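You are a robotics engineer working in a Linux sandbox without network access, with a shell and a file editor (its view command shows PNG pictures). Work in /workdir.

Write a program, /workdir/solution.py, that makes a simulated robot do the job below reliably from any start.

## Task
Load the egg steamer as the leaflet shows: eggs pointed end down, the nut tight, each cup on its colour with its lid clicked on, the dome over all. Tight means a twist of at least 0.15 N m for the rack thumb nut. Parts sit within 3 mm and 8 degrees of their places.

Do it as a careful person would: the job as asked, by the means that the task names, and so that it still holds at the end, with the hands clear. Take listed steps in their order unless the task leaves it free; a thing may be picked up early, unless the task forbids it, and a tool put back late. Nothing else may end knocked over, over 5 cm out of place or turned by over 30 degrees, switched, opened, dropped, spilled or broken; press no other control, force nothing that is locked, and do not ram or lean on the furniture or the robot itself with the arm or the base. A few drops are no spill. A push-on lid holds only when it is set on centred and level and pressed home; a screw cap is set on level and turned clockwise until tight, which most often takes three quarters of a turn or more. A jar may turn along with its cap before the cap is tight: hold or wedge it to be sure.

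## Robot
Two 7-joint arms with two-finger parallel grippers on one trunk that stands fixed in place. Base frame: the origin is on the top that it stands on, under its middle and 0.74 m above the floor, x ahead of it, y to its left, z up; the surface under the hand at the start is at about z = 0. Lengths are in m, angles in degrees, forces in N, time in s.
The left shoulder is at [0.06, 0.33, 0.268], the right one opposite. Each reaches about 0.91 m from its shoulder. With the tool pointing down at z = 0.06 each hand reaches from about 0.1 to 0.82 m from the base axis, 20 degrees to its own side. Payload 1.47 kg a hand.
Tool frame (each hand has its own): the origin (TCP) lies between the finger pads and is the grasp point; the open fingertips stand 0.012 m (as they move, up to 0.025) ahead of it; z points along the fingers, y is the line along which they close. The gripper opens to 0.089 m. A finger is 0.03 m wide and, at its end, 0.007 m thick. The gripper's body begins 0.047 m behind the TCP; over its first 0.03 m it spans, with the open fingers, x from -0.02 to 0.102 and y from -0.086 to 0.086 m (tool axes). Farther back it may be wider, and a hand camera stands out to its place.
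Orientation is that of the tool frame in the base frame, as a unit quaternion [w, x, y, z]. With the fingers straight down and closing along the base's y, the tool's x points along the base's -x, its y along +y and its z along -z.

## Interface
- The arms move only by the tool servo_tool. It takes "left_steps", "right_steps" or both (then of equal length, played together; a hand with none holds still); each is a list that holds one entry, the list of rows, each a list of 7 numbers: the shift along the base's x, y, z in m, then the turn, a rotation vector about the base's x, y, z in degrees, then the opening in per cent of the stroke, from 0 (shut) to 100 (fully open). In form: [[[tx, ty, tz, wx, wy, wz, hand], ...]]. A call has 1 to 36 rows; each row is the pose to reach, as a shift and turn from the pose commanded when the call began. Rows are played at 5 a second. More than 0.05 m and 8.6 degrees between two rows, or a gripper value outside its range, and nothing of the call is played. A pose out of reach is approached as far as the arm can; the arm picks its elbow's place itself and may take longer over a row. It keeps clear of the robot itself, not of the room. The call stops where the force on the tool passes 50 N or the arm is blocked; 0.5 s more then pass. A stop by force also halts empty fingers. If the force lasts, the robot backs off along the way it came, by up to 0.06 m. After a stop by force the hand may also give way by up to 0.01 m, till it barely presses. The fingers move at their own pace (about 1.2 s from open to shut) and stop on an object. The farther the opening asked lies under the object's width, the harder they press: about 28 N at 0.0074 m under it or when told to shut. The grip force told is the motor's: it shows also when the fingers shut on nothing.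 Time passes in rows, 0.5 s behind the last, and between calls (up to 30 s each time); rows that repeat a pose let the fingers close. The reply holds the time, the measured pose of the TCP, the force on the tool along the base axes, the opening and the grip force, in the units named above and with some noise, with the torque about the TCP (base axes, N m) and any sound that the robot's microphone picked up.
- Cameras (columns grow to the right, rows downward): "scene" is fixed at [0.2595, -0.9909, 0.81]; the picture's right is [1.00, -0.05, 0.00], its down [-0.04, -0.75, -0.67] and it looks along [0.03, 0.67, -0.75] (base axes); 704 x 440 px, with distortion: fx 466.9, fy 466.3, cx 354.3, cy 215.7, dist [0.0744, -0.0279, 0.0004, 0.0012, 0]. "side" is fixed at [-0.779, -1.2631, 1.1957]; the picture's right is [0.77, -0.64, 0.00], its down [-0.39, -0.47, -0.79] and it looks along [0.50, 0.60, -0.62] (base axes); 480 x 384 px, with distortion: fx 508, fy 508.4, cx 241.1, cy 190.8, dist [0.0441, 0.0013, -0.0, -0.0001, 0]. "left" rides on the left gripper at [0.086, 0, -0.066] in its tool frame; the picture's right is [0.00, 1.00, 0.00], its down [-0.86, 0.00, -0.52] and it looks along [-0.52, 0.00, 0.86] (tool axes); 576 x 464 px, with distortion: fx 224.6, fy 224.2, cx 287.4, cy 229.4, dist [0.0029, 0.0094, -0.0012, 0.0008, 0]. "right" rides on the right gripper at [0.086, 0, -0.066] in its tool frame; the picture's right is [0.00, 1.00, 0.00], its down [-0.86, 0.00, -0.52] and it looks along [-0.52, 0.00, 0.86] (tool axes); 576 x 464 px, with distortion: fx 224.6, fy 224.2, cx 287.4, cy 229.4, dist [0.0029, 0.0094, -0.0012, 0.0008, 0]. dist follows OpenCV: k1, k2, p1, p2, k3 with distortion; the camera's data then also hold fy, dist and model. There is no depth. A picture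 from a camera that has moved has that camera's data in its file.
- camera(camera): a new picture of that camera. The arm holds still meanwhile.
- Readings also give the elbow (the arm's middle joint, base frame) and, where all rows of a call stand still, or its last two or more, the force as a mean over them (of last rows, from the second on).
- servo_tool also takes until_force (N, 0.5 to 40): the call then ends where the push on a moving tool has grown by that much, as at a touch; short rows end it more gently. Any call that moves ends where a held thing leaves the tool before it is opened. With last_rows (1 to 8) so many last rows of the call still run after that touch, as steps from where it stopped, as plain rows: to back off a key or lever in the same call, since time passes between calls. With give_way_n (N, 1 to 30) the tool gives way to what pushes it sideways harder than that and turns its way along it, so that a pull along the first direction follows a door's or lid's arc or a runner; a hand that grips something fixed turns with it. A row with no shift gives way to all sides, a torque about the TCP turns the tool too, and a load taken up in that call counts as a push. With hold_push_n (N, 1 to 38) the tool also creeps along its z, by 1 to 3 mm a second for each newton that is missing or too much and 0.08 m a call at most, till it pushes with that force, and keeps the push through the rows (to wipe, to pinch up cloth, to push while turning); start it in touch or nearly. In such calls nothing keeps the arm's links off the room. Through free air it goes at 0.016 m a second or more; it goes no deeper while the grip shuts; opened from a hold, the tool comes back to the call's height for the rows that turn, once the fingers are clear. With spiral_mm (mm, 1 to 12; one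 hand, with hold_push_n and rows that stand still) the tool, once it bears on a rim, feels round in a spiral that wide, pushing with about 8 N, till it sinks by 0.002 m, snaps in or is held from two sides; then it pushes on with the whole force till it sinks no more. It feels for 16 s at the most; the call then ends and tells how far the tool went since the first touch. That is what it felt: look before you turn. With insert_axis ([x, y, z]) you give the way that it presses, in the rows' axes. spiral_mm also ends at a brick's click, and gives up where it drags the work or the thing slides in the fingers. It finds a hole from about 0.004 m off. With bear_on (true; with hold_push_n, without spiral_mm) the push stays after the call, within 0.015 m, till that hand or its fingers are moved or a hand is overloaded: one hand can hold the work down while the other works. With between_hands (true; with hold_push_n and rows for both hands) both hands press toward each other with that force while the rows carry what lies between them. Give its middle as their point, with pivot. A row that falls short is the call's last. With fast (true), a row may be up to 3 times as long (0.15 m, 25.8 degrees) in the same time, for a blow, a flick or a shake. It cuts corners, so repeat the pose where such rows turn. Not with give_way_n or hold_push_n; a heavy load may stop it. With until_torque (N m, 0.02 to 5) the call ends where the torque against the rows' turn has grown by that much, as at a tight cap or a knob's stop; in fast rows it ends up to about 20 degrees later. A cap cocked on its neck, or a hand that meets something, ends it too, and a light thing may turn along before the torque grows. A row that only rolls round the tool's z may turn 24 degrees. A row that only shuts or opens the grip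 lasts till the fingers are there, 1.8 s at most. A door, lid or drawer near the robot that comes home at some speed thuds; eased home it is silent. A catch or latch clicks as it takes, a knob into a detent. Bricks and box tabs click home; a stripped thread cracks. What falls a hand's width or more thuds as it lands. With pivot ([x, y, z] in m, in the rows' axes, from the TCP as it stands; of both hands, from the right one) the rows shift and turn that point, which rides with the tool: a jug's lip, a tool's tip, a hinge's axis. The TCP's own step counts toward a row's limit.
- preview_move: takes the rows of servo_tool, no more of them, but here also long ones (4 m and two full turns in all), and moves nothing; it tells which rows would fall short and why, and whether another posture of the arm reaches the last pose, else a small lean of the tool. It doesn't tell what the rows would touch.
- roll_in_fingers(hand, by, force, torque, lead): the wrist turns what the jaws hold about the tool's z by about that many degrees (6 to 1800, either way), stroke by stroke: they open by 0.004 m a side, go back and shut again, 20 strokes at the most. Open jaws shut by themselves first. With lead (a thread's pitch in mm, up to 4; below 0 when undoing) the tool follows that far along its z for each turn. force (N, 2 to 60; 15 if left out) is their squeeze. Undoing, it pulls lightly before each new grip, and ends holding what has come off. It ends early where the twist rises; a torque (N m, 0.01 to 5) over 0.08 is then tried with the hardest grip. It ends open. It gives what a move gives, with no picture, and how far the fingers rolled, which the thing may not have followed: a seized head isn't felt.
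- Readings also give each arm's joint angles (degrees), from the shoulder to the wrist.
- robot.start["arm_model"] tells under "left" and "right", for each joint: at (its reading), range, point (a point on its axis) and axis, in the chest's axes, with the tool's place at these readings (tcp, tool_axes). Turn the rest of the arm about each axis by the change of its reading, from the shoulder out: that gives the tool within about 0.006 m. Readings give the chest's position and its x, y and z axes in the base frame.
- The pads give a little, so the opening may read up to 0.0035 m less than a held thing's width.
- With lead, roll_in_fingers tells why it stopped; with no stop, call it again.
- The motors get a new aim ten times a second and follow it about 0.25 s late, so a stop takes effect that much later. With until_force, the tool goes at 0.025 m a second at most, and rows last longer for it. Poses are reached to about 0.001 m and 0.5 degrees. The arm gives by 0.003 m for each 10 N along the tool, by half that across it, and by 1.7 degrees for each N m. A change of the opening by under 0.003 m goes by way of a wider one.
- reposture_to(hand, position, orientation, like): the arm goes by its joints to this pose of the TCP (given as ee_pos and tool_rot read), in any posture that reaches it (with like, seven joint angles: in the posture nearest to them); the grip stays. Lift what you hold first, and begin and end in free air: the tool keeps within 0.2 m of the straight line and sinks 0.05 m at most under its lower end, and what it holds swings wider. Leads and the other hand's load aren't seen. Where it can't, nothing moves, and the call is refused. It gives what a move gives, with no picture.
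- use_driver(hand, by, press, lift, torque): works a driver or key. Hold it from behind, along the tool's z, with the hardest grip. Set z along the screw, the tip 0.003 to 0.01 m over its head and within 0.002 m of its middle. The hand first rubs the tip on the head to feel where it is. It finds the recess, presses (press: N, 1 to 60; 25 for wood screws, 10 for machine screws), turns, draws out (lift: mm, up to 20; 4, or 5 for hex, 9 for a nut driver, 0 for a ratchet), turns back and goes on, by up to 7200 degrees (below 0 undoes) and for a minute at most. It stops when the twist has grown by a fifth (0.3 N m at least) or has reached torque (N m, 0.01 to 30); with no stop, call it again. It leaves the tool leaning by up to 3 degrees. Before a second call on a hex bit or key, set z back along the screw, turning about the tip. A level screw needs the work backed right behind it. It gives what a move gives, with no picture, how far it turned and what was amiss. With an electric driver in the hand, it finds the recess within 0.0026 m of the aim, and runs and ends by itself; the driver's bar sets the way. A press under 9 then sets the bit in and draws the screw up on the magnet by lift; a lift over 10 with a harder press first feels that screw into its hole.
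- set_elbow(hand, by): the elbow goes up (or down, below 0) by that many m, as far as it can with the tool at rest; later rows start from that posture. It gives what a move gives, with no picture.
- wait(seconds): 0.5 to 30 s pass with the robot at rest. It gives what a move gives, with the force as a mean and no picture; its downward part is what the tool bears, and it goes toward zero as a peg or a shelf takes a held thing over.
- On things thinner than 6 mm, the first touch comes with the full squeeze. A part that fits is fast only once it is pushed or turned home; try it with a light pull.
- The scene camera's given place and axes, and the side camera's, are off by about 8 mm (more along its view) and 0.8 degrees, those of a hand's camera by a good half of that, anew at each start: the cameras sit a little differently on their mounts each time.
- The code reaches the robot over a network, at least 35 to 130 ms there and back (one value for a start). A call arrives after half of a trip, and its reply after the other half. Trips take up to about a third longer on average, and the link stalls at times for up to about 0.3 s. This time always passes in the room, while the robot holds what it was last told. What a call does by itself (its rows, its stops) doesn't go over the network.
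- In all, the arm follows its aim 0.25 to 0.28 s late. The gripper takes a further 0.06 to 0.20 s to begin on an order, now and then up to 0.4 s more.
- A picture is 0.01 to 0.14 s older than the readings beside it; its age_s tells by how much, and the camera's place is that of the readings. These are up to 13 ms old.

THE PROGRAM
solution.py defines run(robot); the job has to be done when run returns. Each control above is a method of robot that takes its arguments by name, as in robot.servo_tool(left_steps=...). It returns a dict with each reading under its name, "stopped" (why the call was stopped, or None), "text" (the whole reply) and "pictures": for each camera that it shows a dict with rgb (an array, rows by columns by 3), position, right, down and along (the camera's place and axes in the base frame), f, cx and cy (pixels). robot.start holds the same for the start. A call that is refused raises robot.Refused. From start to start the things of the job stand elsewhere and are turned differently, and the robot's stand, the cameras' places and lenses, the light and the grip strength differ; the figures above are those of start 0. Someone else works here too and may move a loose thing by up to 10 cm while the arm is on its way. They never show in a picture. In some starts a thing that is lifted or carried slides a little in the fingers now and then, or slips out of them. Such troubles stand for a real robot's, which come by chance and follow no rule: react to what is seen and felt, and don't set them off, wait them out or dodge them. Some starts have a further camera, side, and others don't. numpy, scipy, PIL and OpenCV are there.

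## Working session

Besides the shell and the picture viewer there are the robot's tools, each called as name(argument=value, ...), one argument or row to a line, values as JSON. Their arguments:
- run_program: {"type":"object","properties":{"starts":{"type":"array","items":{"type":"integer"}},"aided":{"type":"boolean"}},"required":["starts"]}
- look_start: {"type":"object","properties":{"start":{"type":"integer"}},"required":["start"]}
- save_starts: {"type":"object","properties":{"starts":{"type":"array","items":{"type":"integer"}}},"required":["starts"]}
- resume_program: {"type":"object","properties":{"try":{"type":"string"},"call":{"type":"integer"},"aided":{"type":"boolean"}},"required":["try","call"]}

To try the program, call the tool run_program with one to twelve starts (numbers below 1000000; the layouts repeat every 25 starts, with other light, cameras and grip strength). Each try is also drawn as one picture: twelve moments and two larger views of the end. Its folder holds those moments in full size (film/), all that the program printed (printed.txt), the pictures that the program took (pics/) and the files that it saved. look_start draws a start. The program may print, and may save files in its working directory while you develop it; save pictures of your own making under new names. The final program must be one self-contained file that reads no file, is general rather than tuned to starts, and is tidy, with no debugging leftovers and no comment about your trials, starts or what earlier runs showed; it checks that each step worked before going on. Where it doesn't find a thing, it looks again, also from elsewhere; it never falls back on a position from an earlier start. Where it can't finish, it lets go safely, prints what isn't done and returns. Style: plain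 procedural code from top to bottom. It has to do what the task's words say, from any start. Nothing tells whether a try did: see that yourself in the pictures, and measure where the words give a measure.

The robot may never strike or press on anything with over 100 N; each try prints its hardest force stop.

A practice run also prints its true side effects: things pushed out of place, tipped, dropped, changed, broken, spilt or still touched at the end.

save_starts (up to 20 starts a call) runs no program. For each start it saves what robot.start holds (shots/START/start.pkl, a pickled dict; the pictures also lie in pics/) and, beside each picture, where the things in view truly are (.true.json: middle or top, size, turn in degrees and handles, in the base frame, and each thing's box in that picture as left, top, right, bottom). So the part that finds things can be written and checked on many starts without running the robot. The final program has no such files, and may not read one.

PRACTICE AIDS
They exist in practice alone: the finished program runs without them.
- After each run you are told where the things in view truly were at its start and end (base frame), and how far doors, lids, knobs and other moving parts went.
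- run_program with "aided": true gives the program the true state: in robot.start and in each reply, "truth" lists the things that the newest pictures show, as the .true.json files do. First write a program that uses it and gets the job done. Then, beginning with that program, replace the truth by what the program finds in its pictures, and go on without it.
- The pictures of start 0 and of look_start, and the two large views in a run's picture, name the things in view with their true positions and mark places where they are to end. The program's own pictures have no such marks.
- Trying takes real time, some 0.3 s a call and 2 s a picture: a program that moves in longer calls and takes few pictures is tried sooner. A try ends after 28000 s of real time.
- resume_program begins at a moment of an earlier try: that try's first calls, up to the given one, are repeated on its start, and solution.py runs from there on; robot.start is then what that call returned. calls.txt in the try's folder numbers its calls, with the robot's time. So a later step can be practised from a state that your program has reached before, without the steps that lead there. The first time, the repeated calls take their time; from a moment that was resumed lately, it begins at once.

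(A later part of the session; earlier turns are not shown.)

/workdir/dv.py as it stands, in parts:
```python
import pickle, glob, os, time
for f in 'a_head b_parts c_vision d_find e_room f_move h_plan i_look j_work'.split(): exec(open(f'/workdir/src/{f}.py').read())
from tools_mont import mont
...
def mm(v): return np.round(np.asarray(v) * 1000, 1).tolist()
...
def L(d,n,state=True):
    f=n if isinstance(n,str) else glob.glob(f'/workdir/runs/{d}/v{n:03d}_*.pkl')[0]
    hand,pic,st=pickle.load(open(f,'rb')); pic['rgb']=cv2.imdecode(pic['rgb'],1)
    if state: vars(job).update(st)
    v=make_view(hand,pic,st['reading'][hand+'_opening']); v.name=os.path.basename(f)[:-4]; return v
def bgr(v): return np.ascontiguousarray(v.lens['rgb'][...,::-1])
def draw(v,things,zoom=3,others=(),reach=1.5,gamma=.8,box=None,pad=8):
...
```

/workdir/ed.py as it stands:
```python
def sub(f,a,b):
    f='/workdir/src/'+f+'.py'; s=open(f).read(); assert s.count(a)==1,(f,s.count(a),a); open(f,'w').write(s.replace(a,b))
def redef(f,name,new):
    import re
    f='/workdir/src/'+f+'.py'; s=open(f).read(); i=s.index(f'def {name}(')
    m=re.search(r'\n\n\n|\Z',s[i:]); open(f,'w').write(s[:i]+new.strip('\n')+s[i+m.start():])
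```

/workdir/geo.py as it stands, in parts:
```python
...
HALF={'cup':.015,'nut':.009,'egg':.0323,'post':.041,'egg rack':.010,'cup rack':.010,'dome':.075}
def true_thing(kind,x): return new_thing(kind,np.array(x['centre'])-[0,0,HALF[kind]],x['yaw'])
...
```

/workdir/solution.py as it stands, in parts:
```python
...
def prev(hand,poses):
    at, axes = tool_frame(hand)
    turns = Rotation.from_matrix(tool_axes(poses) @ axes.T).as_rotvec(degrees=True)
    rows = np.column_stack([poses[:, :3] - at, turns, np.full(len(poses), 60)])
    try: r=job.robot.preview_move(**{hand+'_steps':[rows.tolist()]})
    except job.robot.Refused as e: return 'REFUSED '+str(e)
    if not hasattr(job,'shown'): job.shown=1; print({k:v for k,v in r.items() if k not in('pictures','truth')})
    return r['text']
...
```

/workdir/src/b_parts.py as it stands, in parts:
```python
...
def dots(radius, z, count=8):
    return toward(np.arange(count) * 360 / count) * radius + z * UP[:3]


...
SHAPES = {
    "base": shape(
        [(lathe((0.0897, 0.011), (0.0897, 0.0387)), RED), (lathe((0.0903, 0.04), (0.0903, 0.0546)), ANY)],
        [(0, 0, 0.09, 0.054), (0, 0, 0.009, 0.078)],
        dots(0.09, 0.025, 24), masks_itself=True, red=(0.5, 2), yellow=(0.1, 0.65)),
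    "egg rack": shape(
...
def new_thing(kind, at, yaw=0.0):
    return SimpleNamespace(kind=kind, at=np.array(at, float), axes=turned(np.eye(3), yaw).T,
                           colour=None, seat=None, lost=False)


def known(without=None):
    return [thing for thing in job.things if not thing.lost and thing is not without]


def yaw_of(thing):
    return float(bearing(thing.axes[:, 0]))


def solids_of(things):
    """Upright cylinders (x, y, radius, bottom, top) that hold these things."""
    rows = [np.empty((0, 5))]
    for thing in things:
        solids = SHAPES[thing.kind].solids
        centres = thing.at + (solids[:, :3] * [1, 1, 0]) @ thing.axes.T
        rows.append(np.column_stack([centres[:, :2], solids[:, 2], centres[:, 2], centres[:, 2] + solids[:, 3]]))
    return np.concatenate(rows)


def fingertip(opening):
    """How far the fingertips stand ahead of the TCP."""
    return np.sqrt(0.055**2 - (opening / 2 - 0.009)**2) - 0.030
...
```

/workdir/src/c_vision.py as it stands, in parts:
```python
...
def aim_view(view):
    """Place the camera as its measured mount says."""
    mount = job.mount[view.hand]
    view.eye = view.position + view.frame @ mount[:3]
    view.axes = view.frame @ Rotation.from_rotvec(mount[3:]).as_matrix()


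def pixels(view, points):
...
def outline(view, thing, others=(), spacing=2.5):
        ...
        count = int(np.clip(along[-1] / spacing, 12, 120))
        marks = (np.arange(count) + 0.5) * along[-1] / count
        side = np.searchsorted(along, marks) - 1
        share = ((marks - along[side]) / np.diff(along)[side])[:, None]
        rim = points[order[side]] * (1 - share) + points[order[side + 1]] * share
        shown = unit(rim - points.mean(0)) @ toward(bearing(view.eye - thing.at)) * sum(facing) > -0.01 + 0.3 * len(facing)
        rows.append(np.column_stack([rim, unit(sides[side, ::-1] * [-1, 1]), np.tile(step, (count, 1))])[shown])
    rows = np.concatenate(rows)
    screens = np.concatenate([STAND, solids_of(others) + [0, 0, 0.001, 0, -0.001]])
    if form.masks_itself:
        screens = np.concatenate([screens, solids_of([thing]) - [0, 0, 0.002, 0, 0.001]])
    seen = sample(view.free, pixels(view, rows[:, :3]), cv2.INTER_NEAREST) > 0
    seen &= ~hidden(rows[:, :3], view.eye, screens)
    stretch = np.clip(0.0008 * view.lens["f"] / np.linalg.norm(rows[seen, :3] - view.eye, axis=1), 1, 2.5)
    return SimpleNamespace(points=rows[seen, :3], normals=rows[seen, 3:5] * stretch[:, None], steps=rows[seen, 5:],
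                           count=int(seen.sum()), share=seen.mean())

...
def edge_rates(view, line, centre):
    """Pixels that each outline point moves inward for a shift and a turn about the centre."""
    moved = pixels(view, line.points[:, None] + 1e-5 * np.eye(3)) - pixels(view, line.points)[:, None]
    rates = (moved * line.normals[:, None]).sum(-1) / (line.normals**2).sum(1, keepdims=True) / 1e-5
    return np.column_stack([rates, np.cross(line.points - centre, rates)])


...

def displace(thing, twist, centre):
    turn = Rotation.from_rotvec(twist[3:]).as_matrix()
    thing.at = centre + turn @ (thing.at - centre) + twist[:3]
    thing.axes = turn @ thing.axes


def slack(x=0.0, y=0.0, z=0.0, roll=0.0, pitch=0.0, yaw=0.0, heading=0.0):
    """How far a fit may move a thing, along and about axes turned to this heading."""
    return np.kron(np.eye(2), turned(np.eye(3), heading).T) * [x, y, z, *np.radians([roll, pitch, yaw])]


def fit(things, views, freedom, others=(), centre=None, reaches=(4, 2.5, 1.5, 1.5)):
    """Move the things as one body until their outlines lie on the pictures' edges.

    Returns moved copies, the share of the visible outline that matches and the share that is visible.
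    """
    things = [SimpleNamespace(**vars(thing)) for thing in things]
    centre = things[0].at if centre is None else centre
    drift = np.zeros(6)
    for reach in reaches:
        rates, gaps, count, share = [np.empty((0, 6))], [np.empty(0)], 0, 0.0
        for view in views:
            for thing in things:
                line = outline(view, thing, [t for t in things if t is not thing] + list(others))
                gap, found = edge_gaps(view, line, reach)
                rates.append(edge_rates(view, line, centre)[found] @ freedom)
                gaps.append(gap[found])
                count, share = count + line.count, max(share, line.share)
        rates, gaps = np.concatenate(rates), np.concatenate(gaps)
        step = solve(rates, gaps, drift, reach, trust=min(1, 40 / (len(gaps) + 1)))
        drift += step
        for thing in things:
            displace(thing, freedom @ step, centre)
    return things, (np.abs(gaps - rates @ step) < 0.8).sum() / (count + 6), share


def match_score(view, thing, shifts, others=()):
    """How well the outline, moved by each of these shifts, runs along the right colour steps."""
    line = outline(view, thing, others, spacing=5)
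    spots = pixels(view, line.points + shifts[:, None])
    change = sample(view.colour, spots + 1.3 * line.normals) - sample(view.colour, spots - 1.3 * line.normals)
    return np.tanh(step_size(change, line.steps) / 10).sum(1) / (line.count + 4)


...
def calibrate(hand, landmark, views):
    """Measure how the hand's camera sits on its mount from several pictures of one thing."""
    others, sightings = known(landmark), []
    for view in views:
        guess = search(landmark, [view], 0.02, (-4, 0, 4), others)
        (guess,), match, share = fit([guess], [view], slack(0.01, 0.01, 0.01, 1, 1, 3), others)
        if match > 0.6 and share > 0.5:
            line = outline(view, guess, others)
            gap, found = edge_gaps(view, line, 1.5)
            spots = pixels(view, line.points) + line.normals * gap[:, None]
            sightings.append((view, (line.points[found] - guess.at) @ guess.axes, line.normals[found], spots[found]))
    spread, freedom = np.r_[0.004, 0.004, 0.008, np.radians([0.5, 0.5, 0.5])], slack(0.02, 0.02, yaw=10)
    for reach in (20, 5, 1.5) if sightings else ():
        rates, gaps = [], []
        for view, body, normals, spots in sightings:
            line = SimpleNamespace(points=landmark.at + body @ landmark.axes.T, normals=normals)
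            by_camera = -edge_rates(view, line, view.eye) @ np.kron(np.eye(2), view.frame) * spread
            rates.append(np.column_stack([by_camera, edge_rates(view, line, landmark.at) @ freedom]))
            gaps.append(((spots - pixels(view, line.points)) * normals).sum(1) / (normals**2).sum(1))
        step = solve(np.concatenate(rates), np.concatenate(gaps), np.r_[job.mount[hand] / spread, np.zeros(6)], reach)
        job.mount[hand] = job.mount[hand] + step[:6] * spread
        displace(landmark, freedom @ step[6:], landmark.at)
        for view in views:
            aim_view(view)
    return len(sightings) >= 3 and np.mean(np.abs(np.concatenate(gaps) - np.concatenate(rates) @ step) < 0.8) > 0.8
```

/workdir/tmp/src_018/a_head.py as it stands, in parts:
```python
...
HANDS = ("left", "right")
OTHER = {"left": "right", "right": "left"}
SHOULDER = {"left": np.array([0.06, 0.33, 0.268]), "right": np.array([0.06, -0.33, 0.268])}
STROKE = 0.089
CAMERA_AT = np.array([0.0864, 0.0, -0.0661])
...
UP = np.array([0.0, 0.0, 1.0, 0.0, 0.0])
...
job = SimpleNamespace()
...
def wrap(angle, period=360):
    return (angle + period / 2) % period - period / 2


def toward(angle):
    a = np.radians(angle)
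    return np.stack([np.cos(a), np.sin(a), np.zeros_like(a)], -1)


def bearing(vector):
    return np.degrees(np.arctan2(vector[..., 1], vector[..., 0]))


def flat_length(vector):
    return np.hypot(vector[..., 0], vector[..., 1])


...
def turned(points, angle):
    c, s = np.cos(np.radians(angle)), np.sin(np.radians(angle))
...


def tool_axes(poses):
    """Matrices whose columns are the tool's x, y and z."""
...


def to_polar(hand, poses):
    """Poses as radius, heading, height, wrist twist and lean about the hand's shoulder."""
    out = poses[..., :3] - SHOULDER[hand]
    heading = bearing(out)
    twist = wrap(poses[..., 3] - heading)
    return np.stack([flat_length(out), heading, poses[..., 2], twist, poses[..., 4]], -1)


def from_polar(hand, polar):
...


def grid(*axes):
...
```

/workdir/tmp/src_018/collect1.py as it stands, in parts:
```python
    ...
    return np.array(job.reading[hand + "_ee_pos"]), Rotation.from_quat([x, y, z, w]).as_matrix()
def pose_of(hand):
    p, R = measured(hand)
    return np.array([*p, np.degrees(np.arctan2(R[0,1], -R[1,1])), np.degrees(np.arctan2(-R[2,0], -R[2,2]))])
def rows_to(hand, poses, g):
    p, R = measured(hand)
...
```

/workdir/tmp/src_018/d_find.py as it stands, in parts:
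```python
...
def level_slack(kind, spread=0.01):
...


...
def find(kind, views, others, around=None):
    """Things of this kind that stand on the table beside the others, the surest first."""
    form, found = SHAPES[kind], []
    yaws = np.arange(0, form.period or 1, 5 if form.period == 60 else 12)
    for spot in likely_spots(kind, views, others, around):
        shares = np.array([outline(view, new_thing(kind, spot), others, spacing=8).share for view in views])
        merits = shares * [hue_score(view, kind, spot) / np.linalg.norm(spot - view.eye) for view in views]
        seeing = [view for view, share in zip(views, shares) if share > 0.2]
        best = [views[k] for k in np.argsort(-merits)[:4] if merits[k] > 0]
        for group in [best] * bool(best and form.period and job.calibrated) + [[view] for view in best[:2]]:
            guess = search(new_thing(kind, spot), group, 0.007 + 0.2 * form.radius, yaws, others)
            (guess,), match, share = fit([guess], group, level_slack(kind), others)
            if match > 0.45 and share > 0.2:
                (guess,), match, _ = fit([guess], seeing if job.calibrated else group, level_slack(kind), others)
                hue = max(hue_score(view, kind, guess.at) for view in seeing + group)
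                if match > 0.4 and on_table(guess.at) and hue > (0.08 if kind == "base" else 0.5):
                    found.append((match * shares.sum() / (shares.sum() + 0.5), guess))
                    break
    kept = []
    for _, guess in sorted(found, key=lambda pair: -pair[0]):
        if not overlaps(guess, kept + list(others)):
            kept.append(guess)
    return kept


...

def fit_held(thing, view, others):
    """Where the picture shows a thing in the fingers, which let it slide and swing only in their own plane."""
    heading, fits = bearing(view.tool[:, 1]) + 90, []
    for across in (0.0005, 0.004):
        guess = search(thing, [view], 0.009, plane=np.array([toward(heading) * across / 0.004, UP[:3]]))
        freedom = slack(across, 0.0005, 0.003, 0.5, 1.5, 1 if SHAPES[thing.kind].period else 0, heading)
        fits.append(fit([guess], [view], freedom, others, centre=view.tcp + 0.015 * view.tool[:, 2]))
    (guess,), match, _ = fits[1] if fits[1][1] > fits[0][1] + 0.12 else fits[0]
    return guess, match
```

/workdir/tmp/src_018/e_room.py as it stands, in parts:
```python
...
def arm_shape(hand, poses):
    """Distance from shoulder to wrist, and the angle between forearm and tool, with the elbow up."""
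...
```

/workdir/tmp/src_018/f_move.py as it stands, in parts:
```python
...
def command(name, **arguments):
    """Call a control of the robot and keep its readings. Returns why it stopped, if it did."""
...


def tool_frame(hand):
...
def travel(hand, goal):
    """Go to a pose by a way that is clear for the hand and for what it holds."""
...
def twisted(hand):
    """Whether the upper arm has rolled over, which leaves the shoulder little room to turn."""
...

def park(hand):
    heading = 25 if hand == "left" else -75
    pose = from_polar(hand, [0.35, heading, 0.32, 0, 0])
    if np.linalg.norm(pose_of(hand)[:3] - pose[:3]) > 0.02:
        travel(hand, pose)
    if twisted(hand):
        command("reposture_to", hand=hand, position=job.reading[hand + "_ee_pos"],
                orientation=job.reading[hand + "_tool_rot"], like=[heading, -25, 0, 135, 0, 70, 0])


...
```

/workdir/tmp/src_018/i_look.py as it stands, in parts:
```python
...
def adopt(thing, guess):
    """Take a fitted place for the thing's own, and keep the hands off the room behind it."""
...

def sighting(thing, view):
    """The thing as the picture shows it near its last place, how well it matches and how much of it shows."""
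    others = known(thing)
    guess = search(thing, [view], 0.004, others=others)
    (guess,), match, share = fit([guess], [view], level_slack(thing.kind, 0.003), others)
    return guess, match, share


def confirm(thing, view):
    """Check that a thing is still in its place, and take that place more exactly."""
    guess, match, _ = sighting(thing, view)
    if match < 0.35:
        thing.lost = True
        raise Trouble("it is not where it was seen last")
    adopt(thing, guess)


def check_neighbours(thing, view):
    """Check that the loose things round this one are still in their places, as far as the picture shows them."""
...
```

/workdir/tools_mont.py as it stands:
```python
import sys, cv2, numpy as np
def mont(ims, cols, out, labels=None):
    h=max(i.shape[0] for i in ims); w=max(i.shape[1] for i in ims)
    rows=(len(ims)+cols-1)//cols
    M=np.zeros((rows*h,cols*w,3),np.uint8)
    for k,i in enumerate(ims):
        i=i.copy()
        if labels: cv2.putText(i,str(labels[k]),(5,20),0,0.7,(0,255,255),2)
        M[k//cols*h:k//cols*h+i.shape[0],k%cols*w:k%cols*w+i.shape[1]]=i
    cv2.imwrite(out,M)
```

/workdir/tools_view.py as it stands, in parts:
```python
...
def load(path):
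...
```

View /workdir/tmp/m.png

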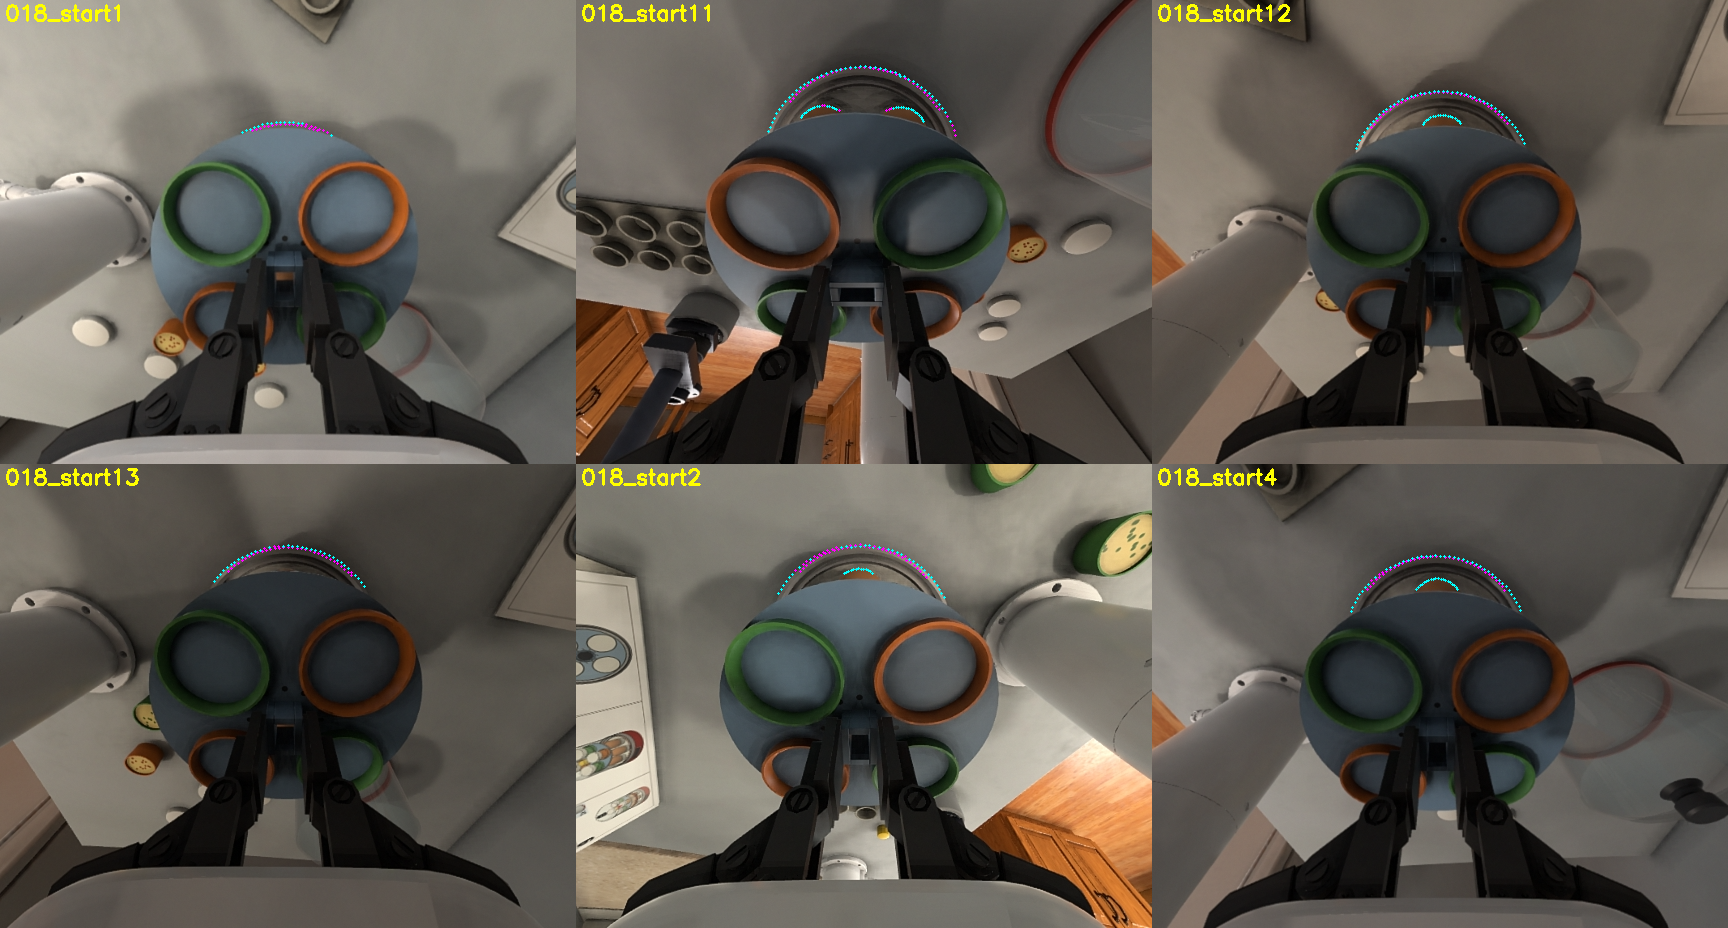

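```bash
cd /workdir && python3 - <<'E'
from ed import *
sub('b_parts','''colour=None, seat=None, lost=False)
''','''colour=None, seat=None, lost=False, done=False)


def moved(things, shift=0.0, turn=(0, 0, 0), centre=0.0):
    """Copies of the things, turned by a rotation vector about the centre and then shifted."""
    turn = Rotation.from_rotvec(turn, degrees=True).as_matrix()
    copies = [SimpleNamespace(**vars(thing)) for thing in things]
    for thing in copies:
        thing.at, thing.axes = centre + turn @ (thing.at - centre) + shift, turn @ thing.axes
    return copies
''')
sub('b_parts','''def solids_of(things):''','''def tilt_of(thing, up=UP[:3]):
    return np.degrees(np.arccos(min(1, thing.axes[:, 2] @ up)))


def solids_of(things):''')
redef('b_parts','solids_of','''
def solids_of(things):
    """Upright cylinders (x, y, radius, bottom, top) that hold these things."""
    rows = [np.empty((0, 5))]
    for thing in things:
        x, y, radius, height = SHAPES[thing.kind].solids.T
        middles = thing.at + np.column_stack([x, y, height / 2]) @ thing.axes.T
        sine, cosine = flat_length(thing.axes[:, 2]), abs(thing.axes[2, 2])
        half = height / 2 * cosine + radius * sine
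        rows.append(np.column_stack([middles[:, :2], radius + height / 2 * sine, middles[:, 2] - half, middles[:, 2] + half]))
    return np.concatenate(rows)
''')
s=open('src/c_vision.py').read(); i=s.index('def displace'); j=s.index('def slack'); open('src/c_vision.py','w').write(s[:i]+s[j:])
sub('c_vision','''    return np.column_stack([rates, np.cross(line.points - centre, rates)])''','''    return np.column_stack([rates, np.radians(np.cross(line.points - centre, rates))])''')
sub('c_vision','''    moved = pixels(view, line.points[:, None] + 1e-5 * np.eye(3)) - pixels(view, line.points)[:, None]
    rates = (moved *''','''    travels = pixels(view, line.points[:, None] + 1e-5 * np.eye(3)) - pixels(view, line.points)[:, None]
    rates = (travels *''')
sub('c_vision','[x, y, z, *np.radians([roll, pitch, yaw])]','[x, y, z, roll, pitch, yaw]')
sub('c_vision','Rotation.from_rotvec(mount[3:]).as_matrix()','Rotation.from_rotvec(mount[3:], degrees=True).as_matrix()')
sub('c_vision','''    things = [SimpleNamespace(**vars(thing)) for thing in things]
    centre =''','''    centre =''')
sub('c_vision','''        for thing in things:
            displace(thing, freedom @ step, centre)
''','''        things = moved(things, *np.split(freedom @ step, 2), centre)
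''')
sub('c_vision','''def match_score(''','''def best_fit(options, views, freedom, others=(), centre=None):
    """Fit several guesses at the same things. The first one stands unless another matches clearly better."""
    fits = [fit(things, views, freedom, others, centre) for things in options]
    return max(fits, key=lambda result: result[1] + 0.12 * (result is fits[0]))


def match_score(''')
redef('c_vision','search','''
def search(guesses, views, radius, others=(), ways=np.eye(3)[:2]):
    """Of these guesses at a thing, the one that best matches the pictures, shifted along these ways to where it does."""
    pitch = 1.3 * min(np.linalg.norm(guesses[0].at - view.eye) / view.lens["f"] for view in views)
    pitch = max(pitch, 0.0022 if len(ways) == 3 else 0.001)
    line = np.arange(-(radius // pitch), radius // pitch + 1) * pitch
    shifts = grid(*[line] * len(ways)) @ ways
    scores = np.array([sum(match_score(view, guess, shifts, others) for view in views) for guess in guesses])
    best, shift = np.unravel_index(scores.argmax(), scores.shape)
    return moved([guesses[best]], shifts[shift])
''')
sub('c_vision','''        guess = search(landmark, [view], 0.02, (-4, 0, 4), others)
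        (guess,), match, share = fit([guess], [view], slack(0.01, 0.01, 0.01, 1, 1, 3), others)''','''        guesses = [new_thing(landmark.kind, landmark.at, yaw_of(landmark) + turn) for turn in (-4, 0, 4)]
        start = search(guesses, [view], 0.02, others)
        (guess,), match, share = fit(start, [view], slack(0.01, 0.01, 0.01, 1, 1, 3), others)''')
sub('c_vision','np.r_[0.004, 0.004, 0.008, np.radians([0.5, 0.5, 0.5])]','np.array([0.004, 0.004, 0.008, 0.5, 0.5, 0.5])')
sub('c_vision','''        displace(landmark, freedom @ step[6:], landmark.at)
''','''        adopt(landmark, *moved([landmark], *np.split(freedom @ step[6:], 2), landmark.at))
''')
sub('d_find','''            guess = search(new_thing(kind, spot), group, 0.007 + 0.2 * form.radius, yaws, others)
            (guess,), match, share = fit([guess], group, level_slack(kind), others)''','''            start = search([new_thing(kind, spot, yaw) for yaw in yaws], group, 0.007 + 0.2 * form.radius, others)
            (guess,), match, share = fit(start, group, level_slack(kind), others)''')
redef('d_find','fit_held','''
def sighting(thing, view):
    """The thing as the picture shows it near its last place, how well it matches and how much of it shows."""
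    others = known(thing)
    options = [[thing], search([thing], [view], 0.008, others)]
    (guess,), match, share = best_fit(options, [view], level_slack(thing.kind, 0.002), others)
    return guess, match, share


def fit_held(thing, view):
    """Where the picture shows a thing in the fingers, in which it may slide up or down and swing."""
    across, pads = view.tool[:, 1], view.tcp + 0.015 * view.tool[:, 2]
    swings = [moved([thing], 0, angle * across, pads)[0] for angle in (0, -5, 5, -10, 10)]
    options = [[thing], search(swings, [view], 0.01, ways=UP[None, :3])]
    freedom = slack(0.0007, 0.0005, 0.001, 0.5, 1.5, 1 if SHAPES[thing.kind].period else 0, bearing(across) + 90)
    (guess,), match, _ = best_fit(options, [view], freedom, centre=pads)
    return guess, match
''')
s=open('src/i_look.py').read(); i=s.index('def sighting'); j=s.index('def confirm'); open('src/i_look.py','w').write(s[:i]+s[j:])
sub('dv'[0:0]+'../dv','if state: vars(job).update(st)','''if state:
        vars(job).update(st)
        if int(f.split('runs/')[1][:3])<=20: job.mount={h:np.r_[m[:3],np.degrees(m[3:])] for h,m in job.mount.items()}''')
E
cat > t_close.py <<'E'
from geo import *
import collections,sys
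rng=np.random.default_rng(0); R=collections.defaultdict(list); rel=None
for f,k,st,x in S:
    if len(sys.argv)>1 and k not in sys.argv[1:]: continue
    v=L(0,f)
    if st=='seated': continue
    if st in('first','second'):
        t=min([t for t in job.things if t.kind==k],key=lambda t:np.linalg.norm(t.at-v.tcp)); rel=None
        if x and x['tilt']>0 or t.at[2]>.02: first=None; continue
        if st=='first':
            if x: t.at[2]=0
            g,m,s=sighting(t,v); first=g; ref=true_thing(k,x).at if x else t.at
        elif first is None: continue
        else:
            t.at,t.axes=first.at,first.axes; g,m,s=sighting(t,v); ref=first.at
            rel=copy.copy(first); y=v.tool[:,1]; rel.at=rel.at-y*(y@(rel.at-v.tcp))
            if SHAPES[k].period: rel.axes=turned(np.eye(3),bearing(y)+wrap(yaw_of(rel)-bearing(y),180)-wrap(yaw_of(rel)-bearing(y),90)).T
            rel=((rel.at-v.tcp)@v.tool,v.tool.T@rel.axes)
        R[k,st].append((m,np.linalg.norm((g.at-ref)[:2])*1e3,0,f))
    elif rel:
        t=new_thing(k,v.tcp+v.tool@rel[0]); t.axes=v.tool@rel[1]; g,m=fit_held(t,v); rel=None
        ref=np.array(x['centre'])-g.axes[:,2]*HALF[k] if x else t.at
        R[k,st].append((m,np.linalg.norm((g.at-ref)[:2])*1e3,abs(g.at-ref)[2]*1e3,f))
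for key,r in sorted(R.items()):
    A=np.array([a[:3] for a in r]); print(key,len(A),'match min/10/50',np.round(np.percentile(A[:,0],[0,10,50]),2),'xy 50/90/max',np.round(np.percentile(A[:,1],[50,90,100]),1),'z',np.round(np.percentile(A[:,2],[50,90,100]),1),[a[3][5:-4] for a in r if a[1]>2.2 or a[2]>2.2][:4])
E
time python3 t_close.py
```

```text
('cup', 'first') 39 match min/10/50 [0.33 0.68 0.81] xy 50/90/max [0.5 1.1 4.6] z [0. 0. 0.] ['018_start4/v093_pick_up']
('cup', 'held') 32 match min/10/50 [0.61 0.64 0.8 ] xy 50/90/max [0.6 1.3 1.8] z [0.4 0.7 1.1] []
('cup', 'second') 33 match min/10/50 [0.04 0.8  0.9 ] xy 50/90/max [0.6 1.  1.6] z [0. 0. 0.] []
('cup rack', 'first') 23 match min/10/50 [0.55 0.58 0.73] xy 50/90/max [0.6 1.  1.2] z [0. 0. 0.] []
('cup rack', 'held') 14 match min/10/50 [0.8  0.83 0.88] xy 50/90/max [0.4 0.6 1.2] z [0.5 1.2 1.3] []
('cup rack', 'second') 22 match min/10/50 [0.53 0.58 0.73] xy 50/90/max [0.4 0.7 0.9] z [0. 0. 0.] []
('dome', 'first') 9 match min/10/50 [0.46 0.5  0.57] xy 50/90/max [1.5 4.1 5.4] z [0. 0. 0.] ['018_start11/v105_pick_up', '018_start4/v140_pick_up', '018_start4/v145_pick_up', '018_start4/v150_pick_up']
('dome', 'held') 9 match min/10/50 [0.37 0.51 0.69] xy 50/90/max [0.8 1.5 1.8] z [0.6 1.2 1.2] []
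('dome', 'second') 9 match min/10/50 [0.49 0.52 0.56] xy 50/90/max [0.4 1.1 1.2] z [0. 0. 0.] []
('egg', 'first') 98 match min/10/50 [0.62 0.87 0.92] xy 50/90/max [0.6 1.  1.4] z [0. 0. 0.] []
('egg', 'held') 82 match min/10/50 [0.33 0.55 0.74] xy 50/90/max [0.5 0.9 1.7] z [0.2 0.6 2.4] ['018_start8/v064_set_down']
('egg', 'second') 98 match min/10/50 [0.45 0.56 0.74] xy 50/90/max [0.4 0.8 1.3] z [0. 0. 0.] []
('egg rack', 'first') 18 match min/10/50 [0.92 0.97 0.98] xy 50/90/max [0.4 0.7 1. ] z [0. 0. 0.] []
('egg rack', 'held') 16 match min/10/50 [0.75 0.81 0.85] xy 50/90/max [0.5 0.8 1. ] z [0.3 0.7 0.8] []
('egg rack', 'second') 16 match min/10/50 [0.81 0.85 0.92] xy 50/90/max [0.3 0.6 0.7] z [0. 0. 0.] []
('lid', 'first') 24 match min/10/50 [0.35 0.88 0.91] xy 50/90/max [ 0.2  0.5 11.7] z [0. 0. 0.] ['018_start2/v119_pick_up']
('lid', 'held') 23 match min/10/50 [0.47 0.5  0.65] xy 50/90/max [0.2 0.3 0.3] z [0.4 0.6 0.9] []
('lid', 'second') 23 match min/10/50 [0.65 0.69 0.76] xy 50/90/max [0.9 1.2 1.2] z [0. 0. 0.] []
('nut', 'first') 11 match min/10/50 [0.9  0.9  0.92] xy 50/90/max [0.6 0.9 1.4] z [0. 0. 0.] []
('nut', 'held') 11 match min/10/50 [0.52 0.54 0.59] xy 50/90/max [0.7 1.3 1.5] z [0.3 0.4 0.6] []
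('nut', 'second') 11 match min/10/50 [0.75 0.77 0.83] xy 50/90/max [0.4 0.8 1.1] z [0. 0. 0.] []
('post', 'first') 12 match min/10/50 [0.73 0.73 0.76] xy 50/90/max [0.4 0.9 1.9] z [0. 0. 0.] []
('post', 'held') 12 match min/10/50 [0.51 0.61 0.68] xy 50/90/max [0.7 1.2 1.3] z [0.4 2.4 2.7] ['018_start2/v052_set_down', '018_start6/v047_set_down']
('post', 'second') 12 match min/10/50 [0.68 0.7  0.76] xy 50/90/max [0.5 0.7 0.8] z [0. 0. 0.] []
real	2m0.388s
user	1m57.381s
sys	0m4.247s
```

```bash
cd /workdir && python3 - <<'E'
from geo import *
ims=[]
for f,k,st,x in S:
    if k=='dome' and st=='first' and any(n in f for n in('v105','v140','11/v099','11/v100','11/v101')):
        v=L(0,f); t=[t for t in job.things if t.kind=='dome'][0]; g,m,s=sighting(t,v); print(f,m,mm(g.at),x['centre'],x['tilt'])
        ims+= [draw(v,[g],box=560),draw(v,[true_thing(k,x)],box=560)]
mont(ims[:6],2,'tmp/m.png')
E
```

```text
runs/018_start11/v100_pick_up.pkl 0.7526881720430108 [520.4, -394.5, 0.0] [0.521, -0.394, 0.075] 0
runs/018_start11/v105_pick_up.pkl 0.5675675675675675 [514.6, -394.5, -0.0] [0.52, -0.395, 0.075] 0
runs/018_start4/v140_pick_up.pkl 0.45652173913043476 [518.5, -390.3, 3.1] [0.515, -0.388, 0.075] 0
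```

View /workdir/tmp/m.png

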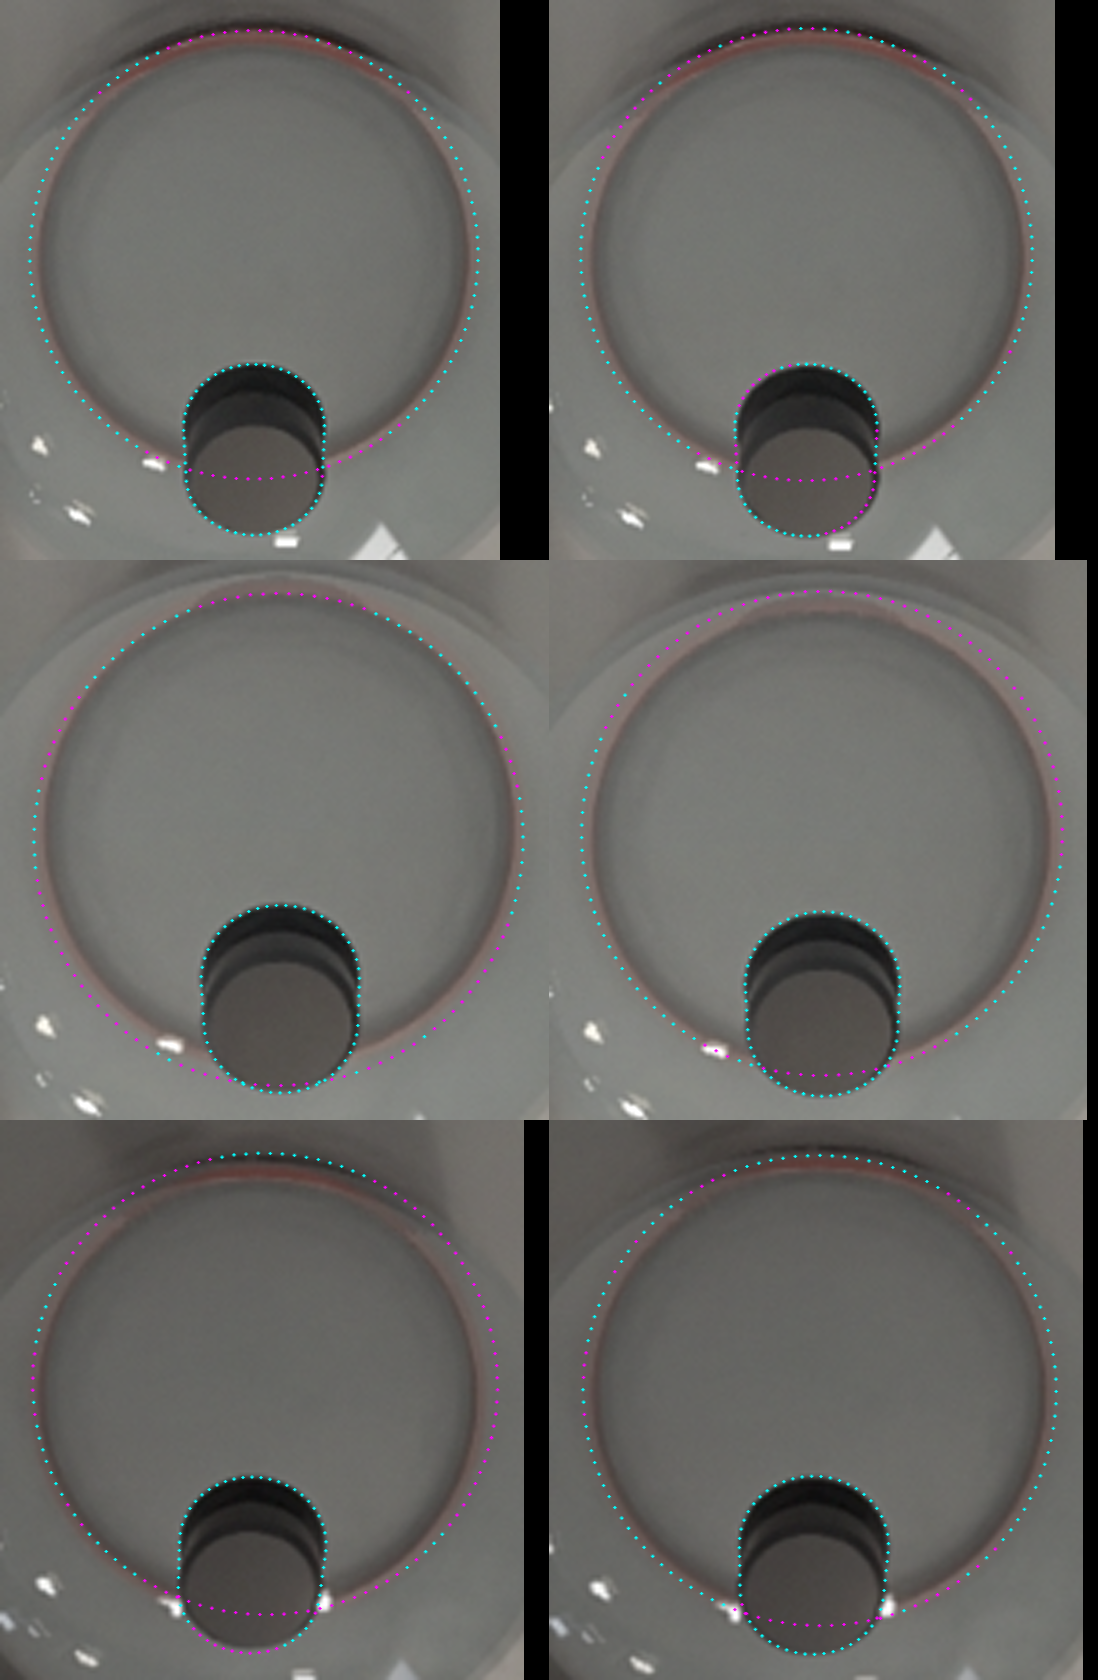

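```bash
cd /workdir && python3 - <<'E'
from ed import *
# ---- geometry
sub('a_head','''def to_polar(hand, poses):''','''def as_pose(at, axes):
    """Hand poses from the tool's places and axes."""
    lean = np.degrees(np.arctan2(-axes[..., 2, 0], -axes[..., 2, 2]))
    return np.stack([*np.moveaxis(at, -1, 0), bearing(axes[..., 1]) + 90, lean], -1)


def to_polar(hand, poses):''')
sub('a_head','''STROKE = 0.089''','''PARKED = {"left": (0.55, 45, 0.35, 0, 0), "right": (0.6, -75, 0.32, 0, 0)}
STROKE = 0.089''')
redef('f_move','pose_of','''
def pose_of(hand):
    return as_pose(*tool_frame(hand))
''')
redef('f_move','park','''
def park(hand):
    pose = from_polar(hand, PARKED[hand])
    if np.linalg.norm(pose_of(hand)[:3] - pose[:3]) > 0.02:
        travel(hand, pose)
    if twisted(hand):
        command("reposture_to", hand=hand, position=job.reading[hand + "_ee_pos"],
                orientation=job.reading[hand + "_tool_rot"], like=[PARKED[hand][1], 25, 0, 70, 0, 90, 0])
''')
redef('e_room','strain','''
def column_room(hand, poses):
    """How far the hand stays outside the room that the robot keeps free round its arms' columns."""
    hull = np.r_[[(0.086, 0, -0.07)], dots(1, 0) * [0.035, 0.06, 0] - [0, 0, 0.1], dots(0.025, -0.25)]
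    points = poses[..., None, :3] + hull @ tool_axes(poses).swapaxes(-1, -2)
    housing = SHOULDER[OTHER[hand]] + 0.06 * toward(PARKED[OTHER[hand]][1] + 97.0)
    gaps = [flat_length(points - SHOULDER[side]) for side in HANDS]
    return np.min(gaps + [flat_length(points - housing) + (points[..., 2] < 0.19)], axis=(0, -1)) - 0.102


def strain(hand, poses):
    """0 where the arm holds these poses with ease, 1 at the limit of its reach, its joints or its room."""
    span, bend = arm_shape(hand, poses)
    twist = np.abs(to_polar(hand, poses)[..., 3])
    return np.max([0 * span, (span - 0.54) / 0.075, (0.2 - span) / 0.06, (40 - bend) / 17, (twist - 90) / 50,
                   1 - column_room(hand, poses) / 0.05], axis=0)
''')
E
python3 - <<'E'
from dv import *
import re,collections
for run in ('019','020'):
  D=collections.defaultdict(list)
  for kind,z,b,tw,lean,P,txt in pickle.load(open(f'runs/{run}_start3/prev.pkl','rb')):
    if kind in(-125,-150,70): continue
    m=re.search(r'fall short: row ([\d, ]+) \(row \d+: ([^;]*);',txt)
    hand='left' if kind in('cross',-100) else 'right'
    st=strain(hand,P); lim=np.argmax(st>1) if (st>1).any() else len(P)
    k=int(m.group(1).split(',')[0])-1 if m else len(P)
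    if lim>k: D[kind,z].append((b,tw,lean,int(lim-k),round(float(st[k]),2)))
  for k,v in D.items(): print(k,v)
E
```

```text
('cross', 0.085) [(10, 0, -15, 1, 0.99)]
('own', 0.085) [(-45, -130, -20, 1, 0.98), (25, 130, -20, 1, 0.98)]
('crossR', 0.03) [(-35, -90, -15, 2, 0.7), (-35, 90, 15, 1, 0.87), (-60, -90, -15, 4, 0.33), (-60, -90, 0, 2, 0.6), (-60, 0, 0, 1, 0.89), (-60, 0, 15, 2, 0.78), (-60, 90, 0, 2, 0.6), (-60, 90, 15, 5, 0.13), (-85, -90, 0, 1, 0.83), (-85, 0, 15, 3, 0.43), (-85, 90, 0, 1, 0.83)]
('crossR', 0.12) [(-10, -90, -15, 4, 0.71), (-10, -90, 0, 3, 0.59), (-10, 90, 15, 1, 0.82), (-35, -90, -15, 5, 0.12), (-35, -90, 0, 4, 0.34), (-35, 0, -15, 1, 0.97), (-35, 0, 0, 1, 0.9), (-35, 90, 15, 4, 0.34), (-60, -90, -15, 4, 0.33), (-60, -90, 0, 2, 0.6), (-60, -90, 15, 1, 0.82), (-60, 0, 0, 2, 0.7), (-60, 0, 15, 5, 0.16), (-60, 90, -15, 4, 0.28), (-60, 90, 0, 2, 0.6), (-60, 90, 15, 5, 0.13), (-85, -90, -15, 2, 0.66), (-85, -90, 0, 2, 0.63), (-85, -90, 15, 2, 0.68), (-85, 0, 0, 1, 0.94), (-85, 0, 15, 2, 0.63), (-85, 90, -15, 2, 0.68), (-85, 90, 0, 2, 0.63), (-85, 90, 15, 1, 0.86)]
(-100, 0.1) [(25, -90, -15, 1, 0.99)]
(-100, 0.21) [(25, 90, 15, 1, 0.99)]
(40, 0.03) [(-95, 0, 0, 8, 0.78), (-95, -90, 0, 10, 0.78), (-95, 90, 0, 10, 0.78)]
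(40, 0.12) [(-65, -90, 0, 1, 0.82), (-65, 90, 0, 1, 0.82), (-95, 0, 0, 1, 0.94), (-95, -90, 0, 2, 0.63), (-95, 90, 0, 2, 0.63)]
```

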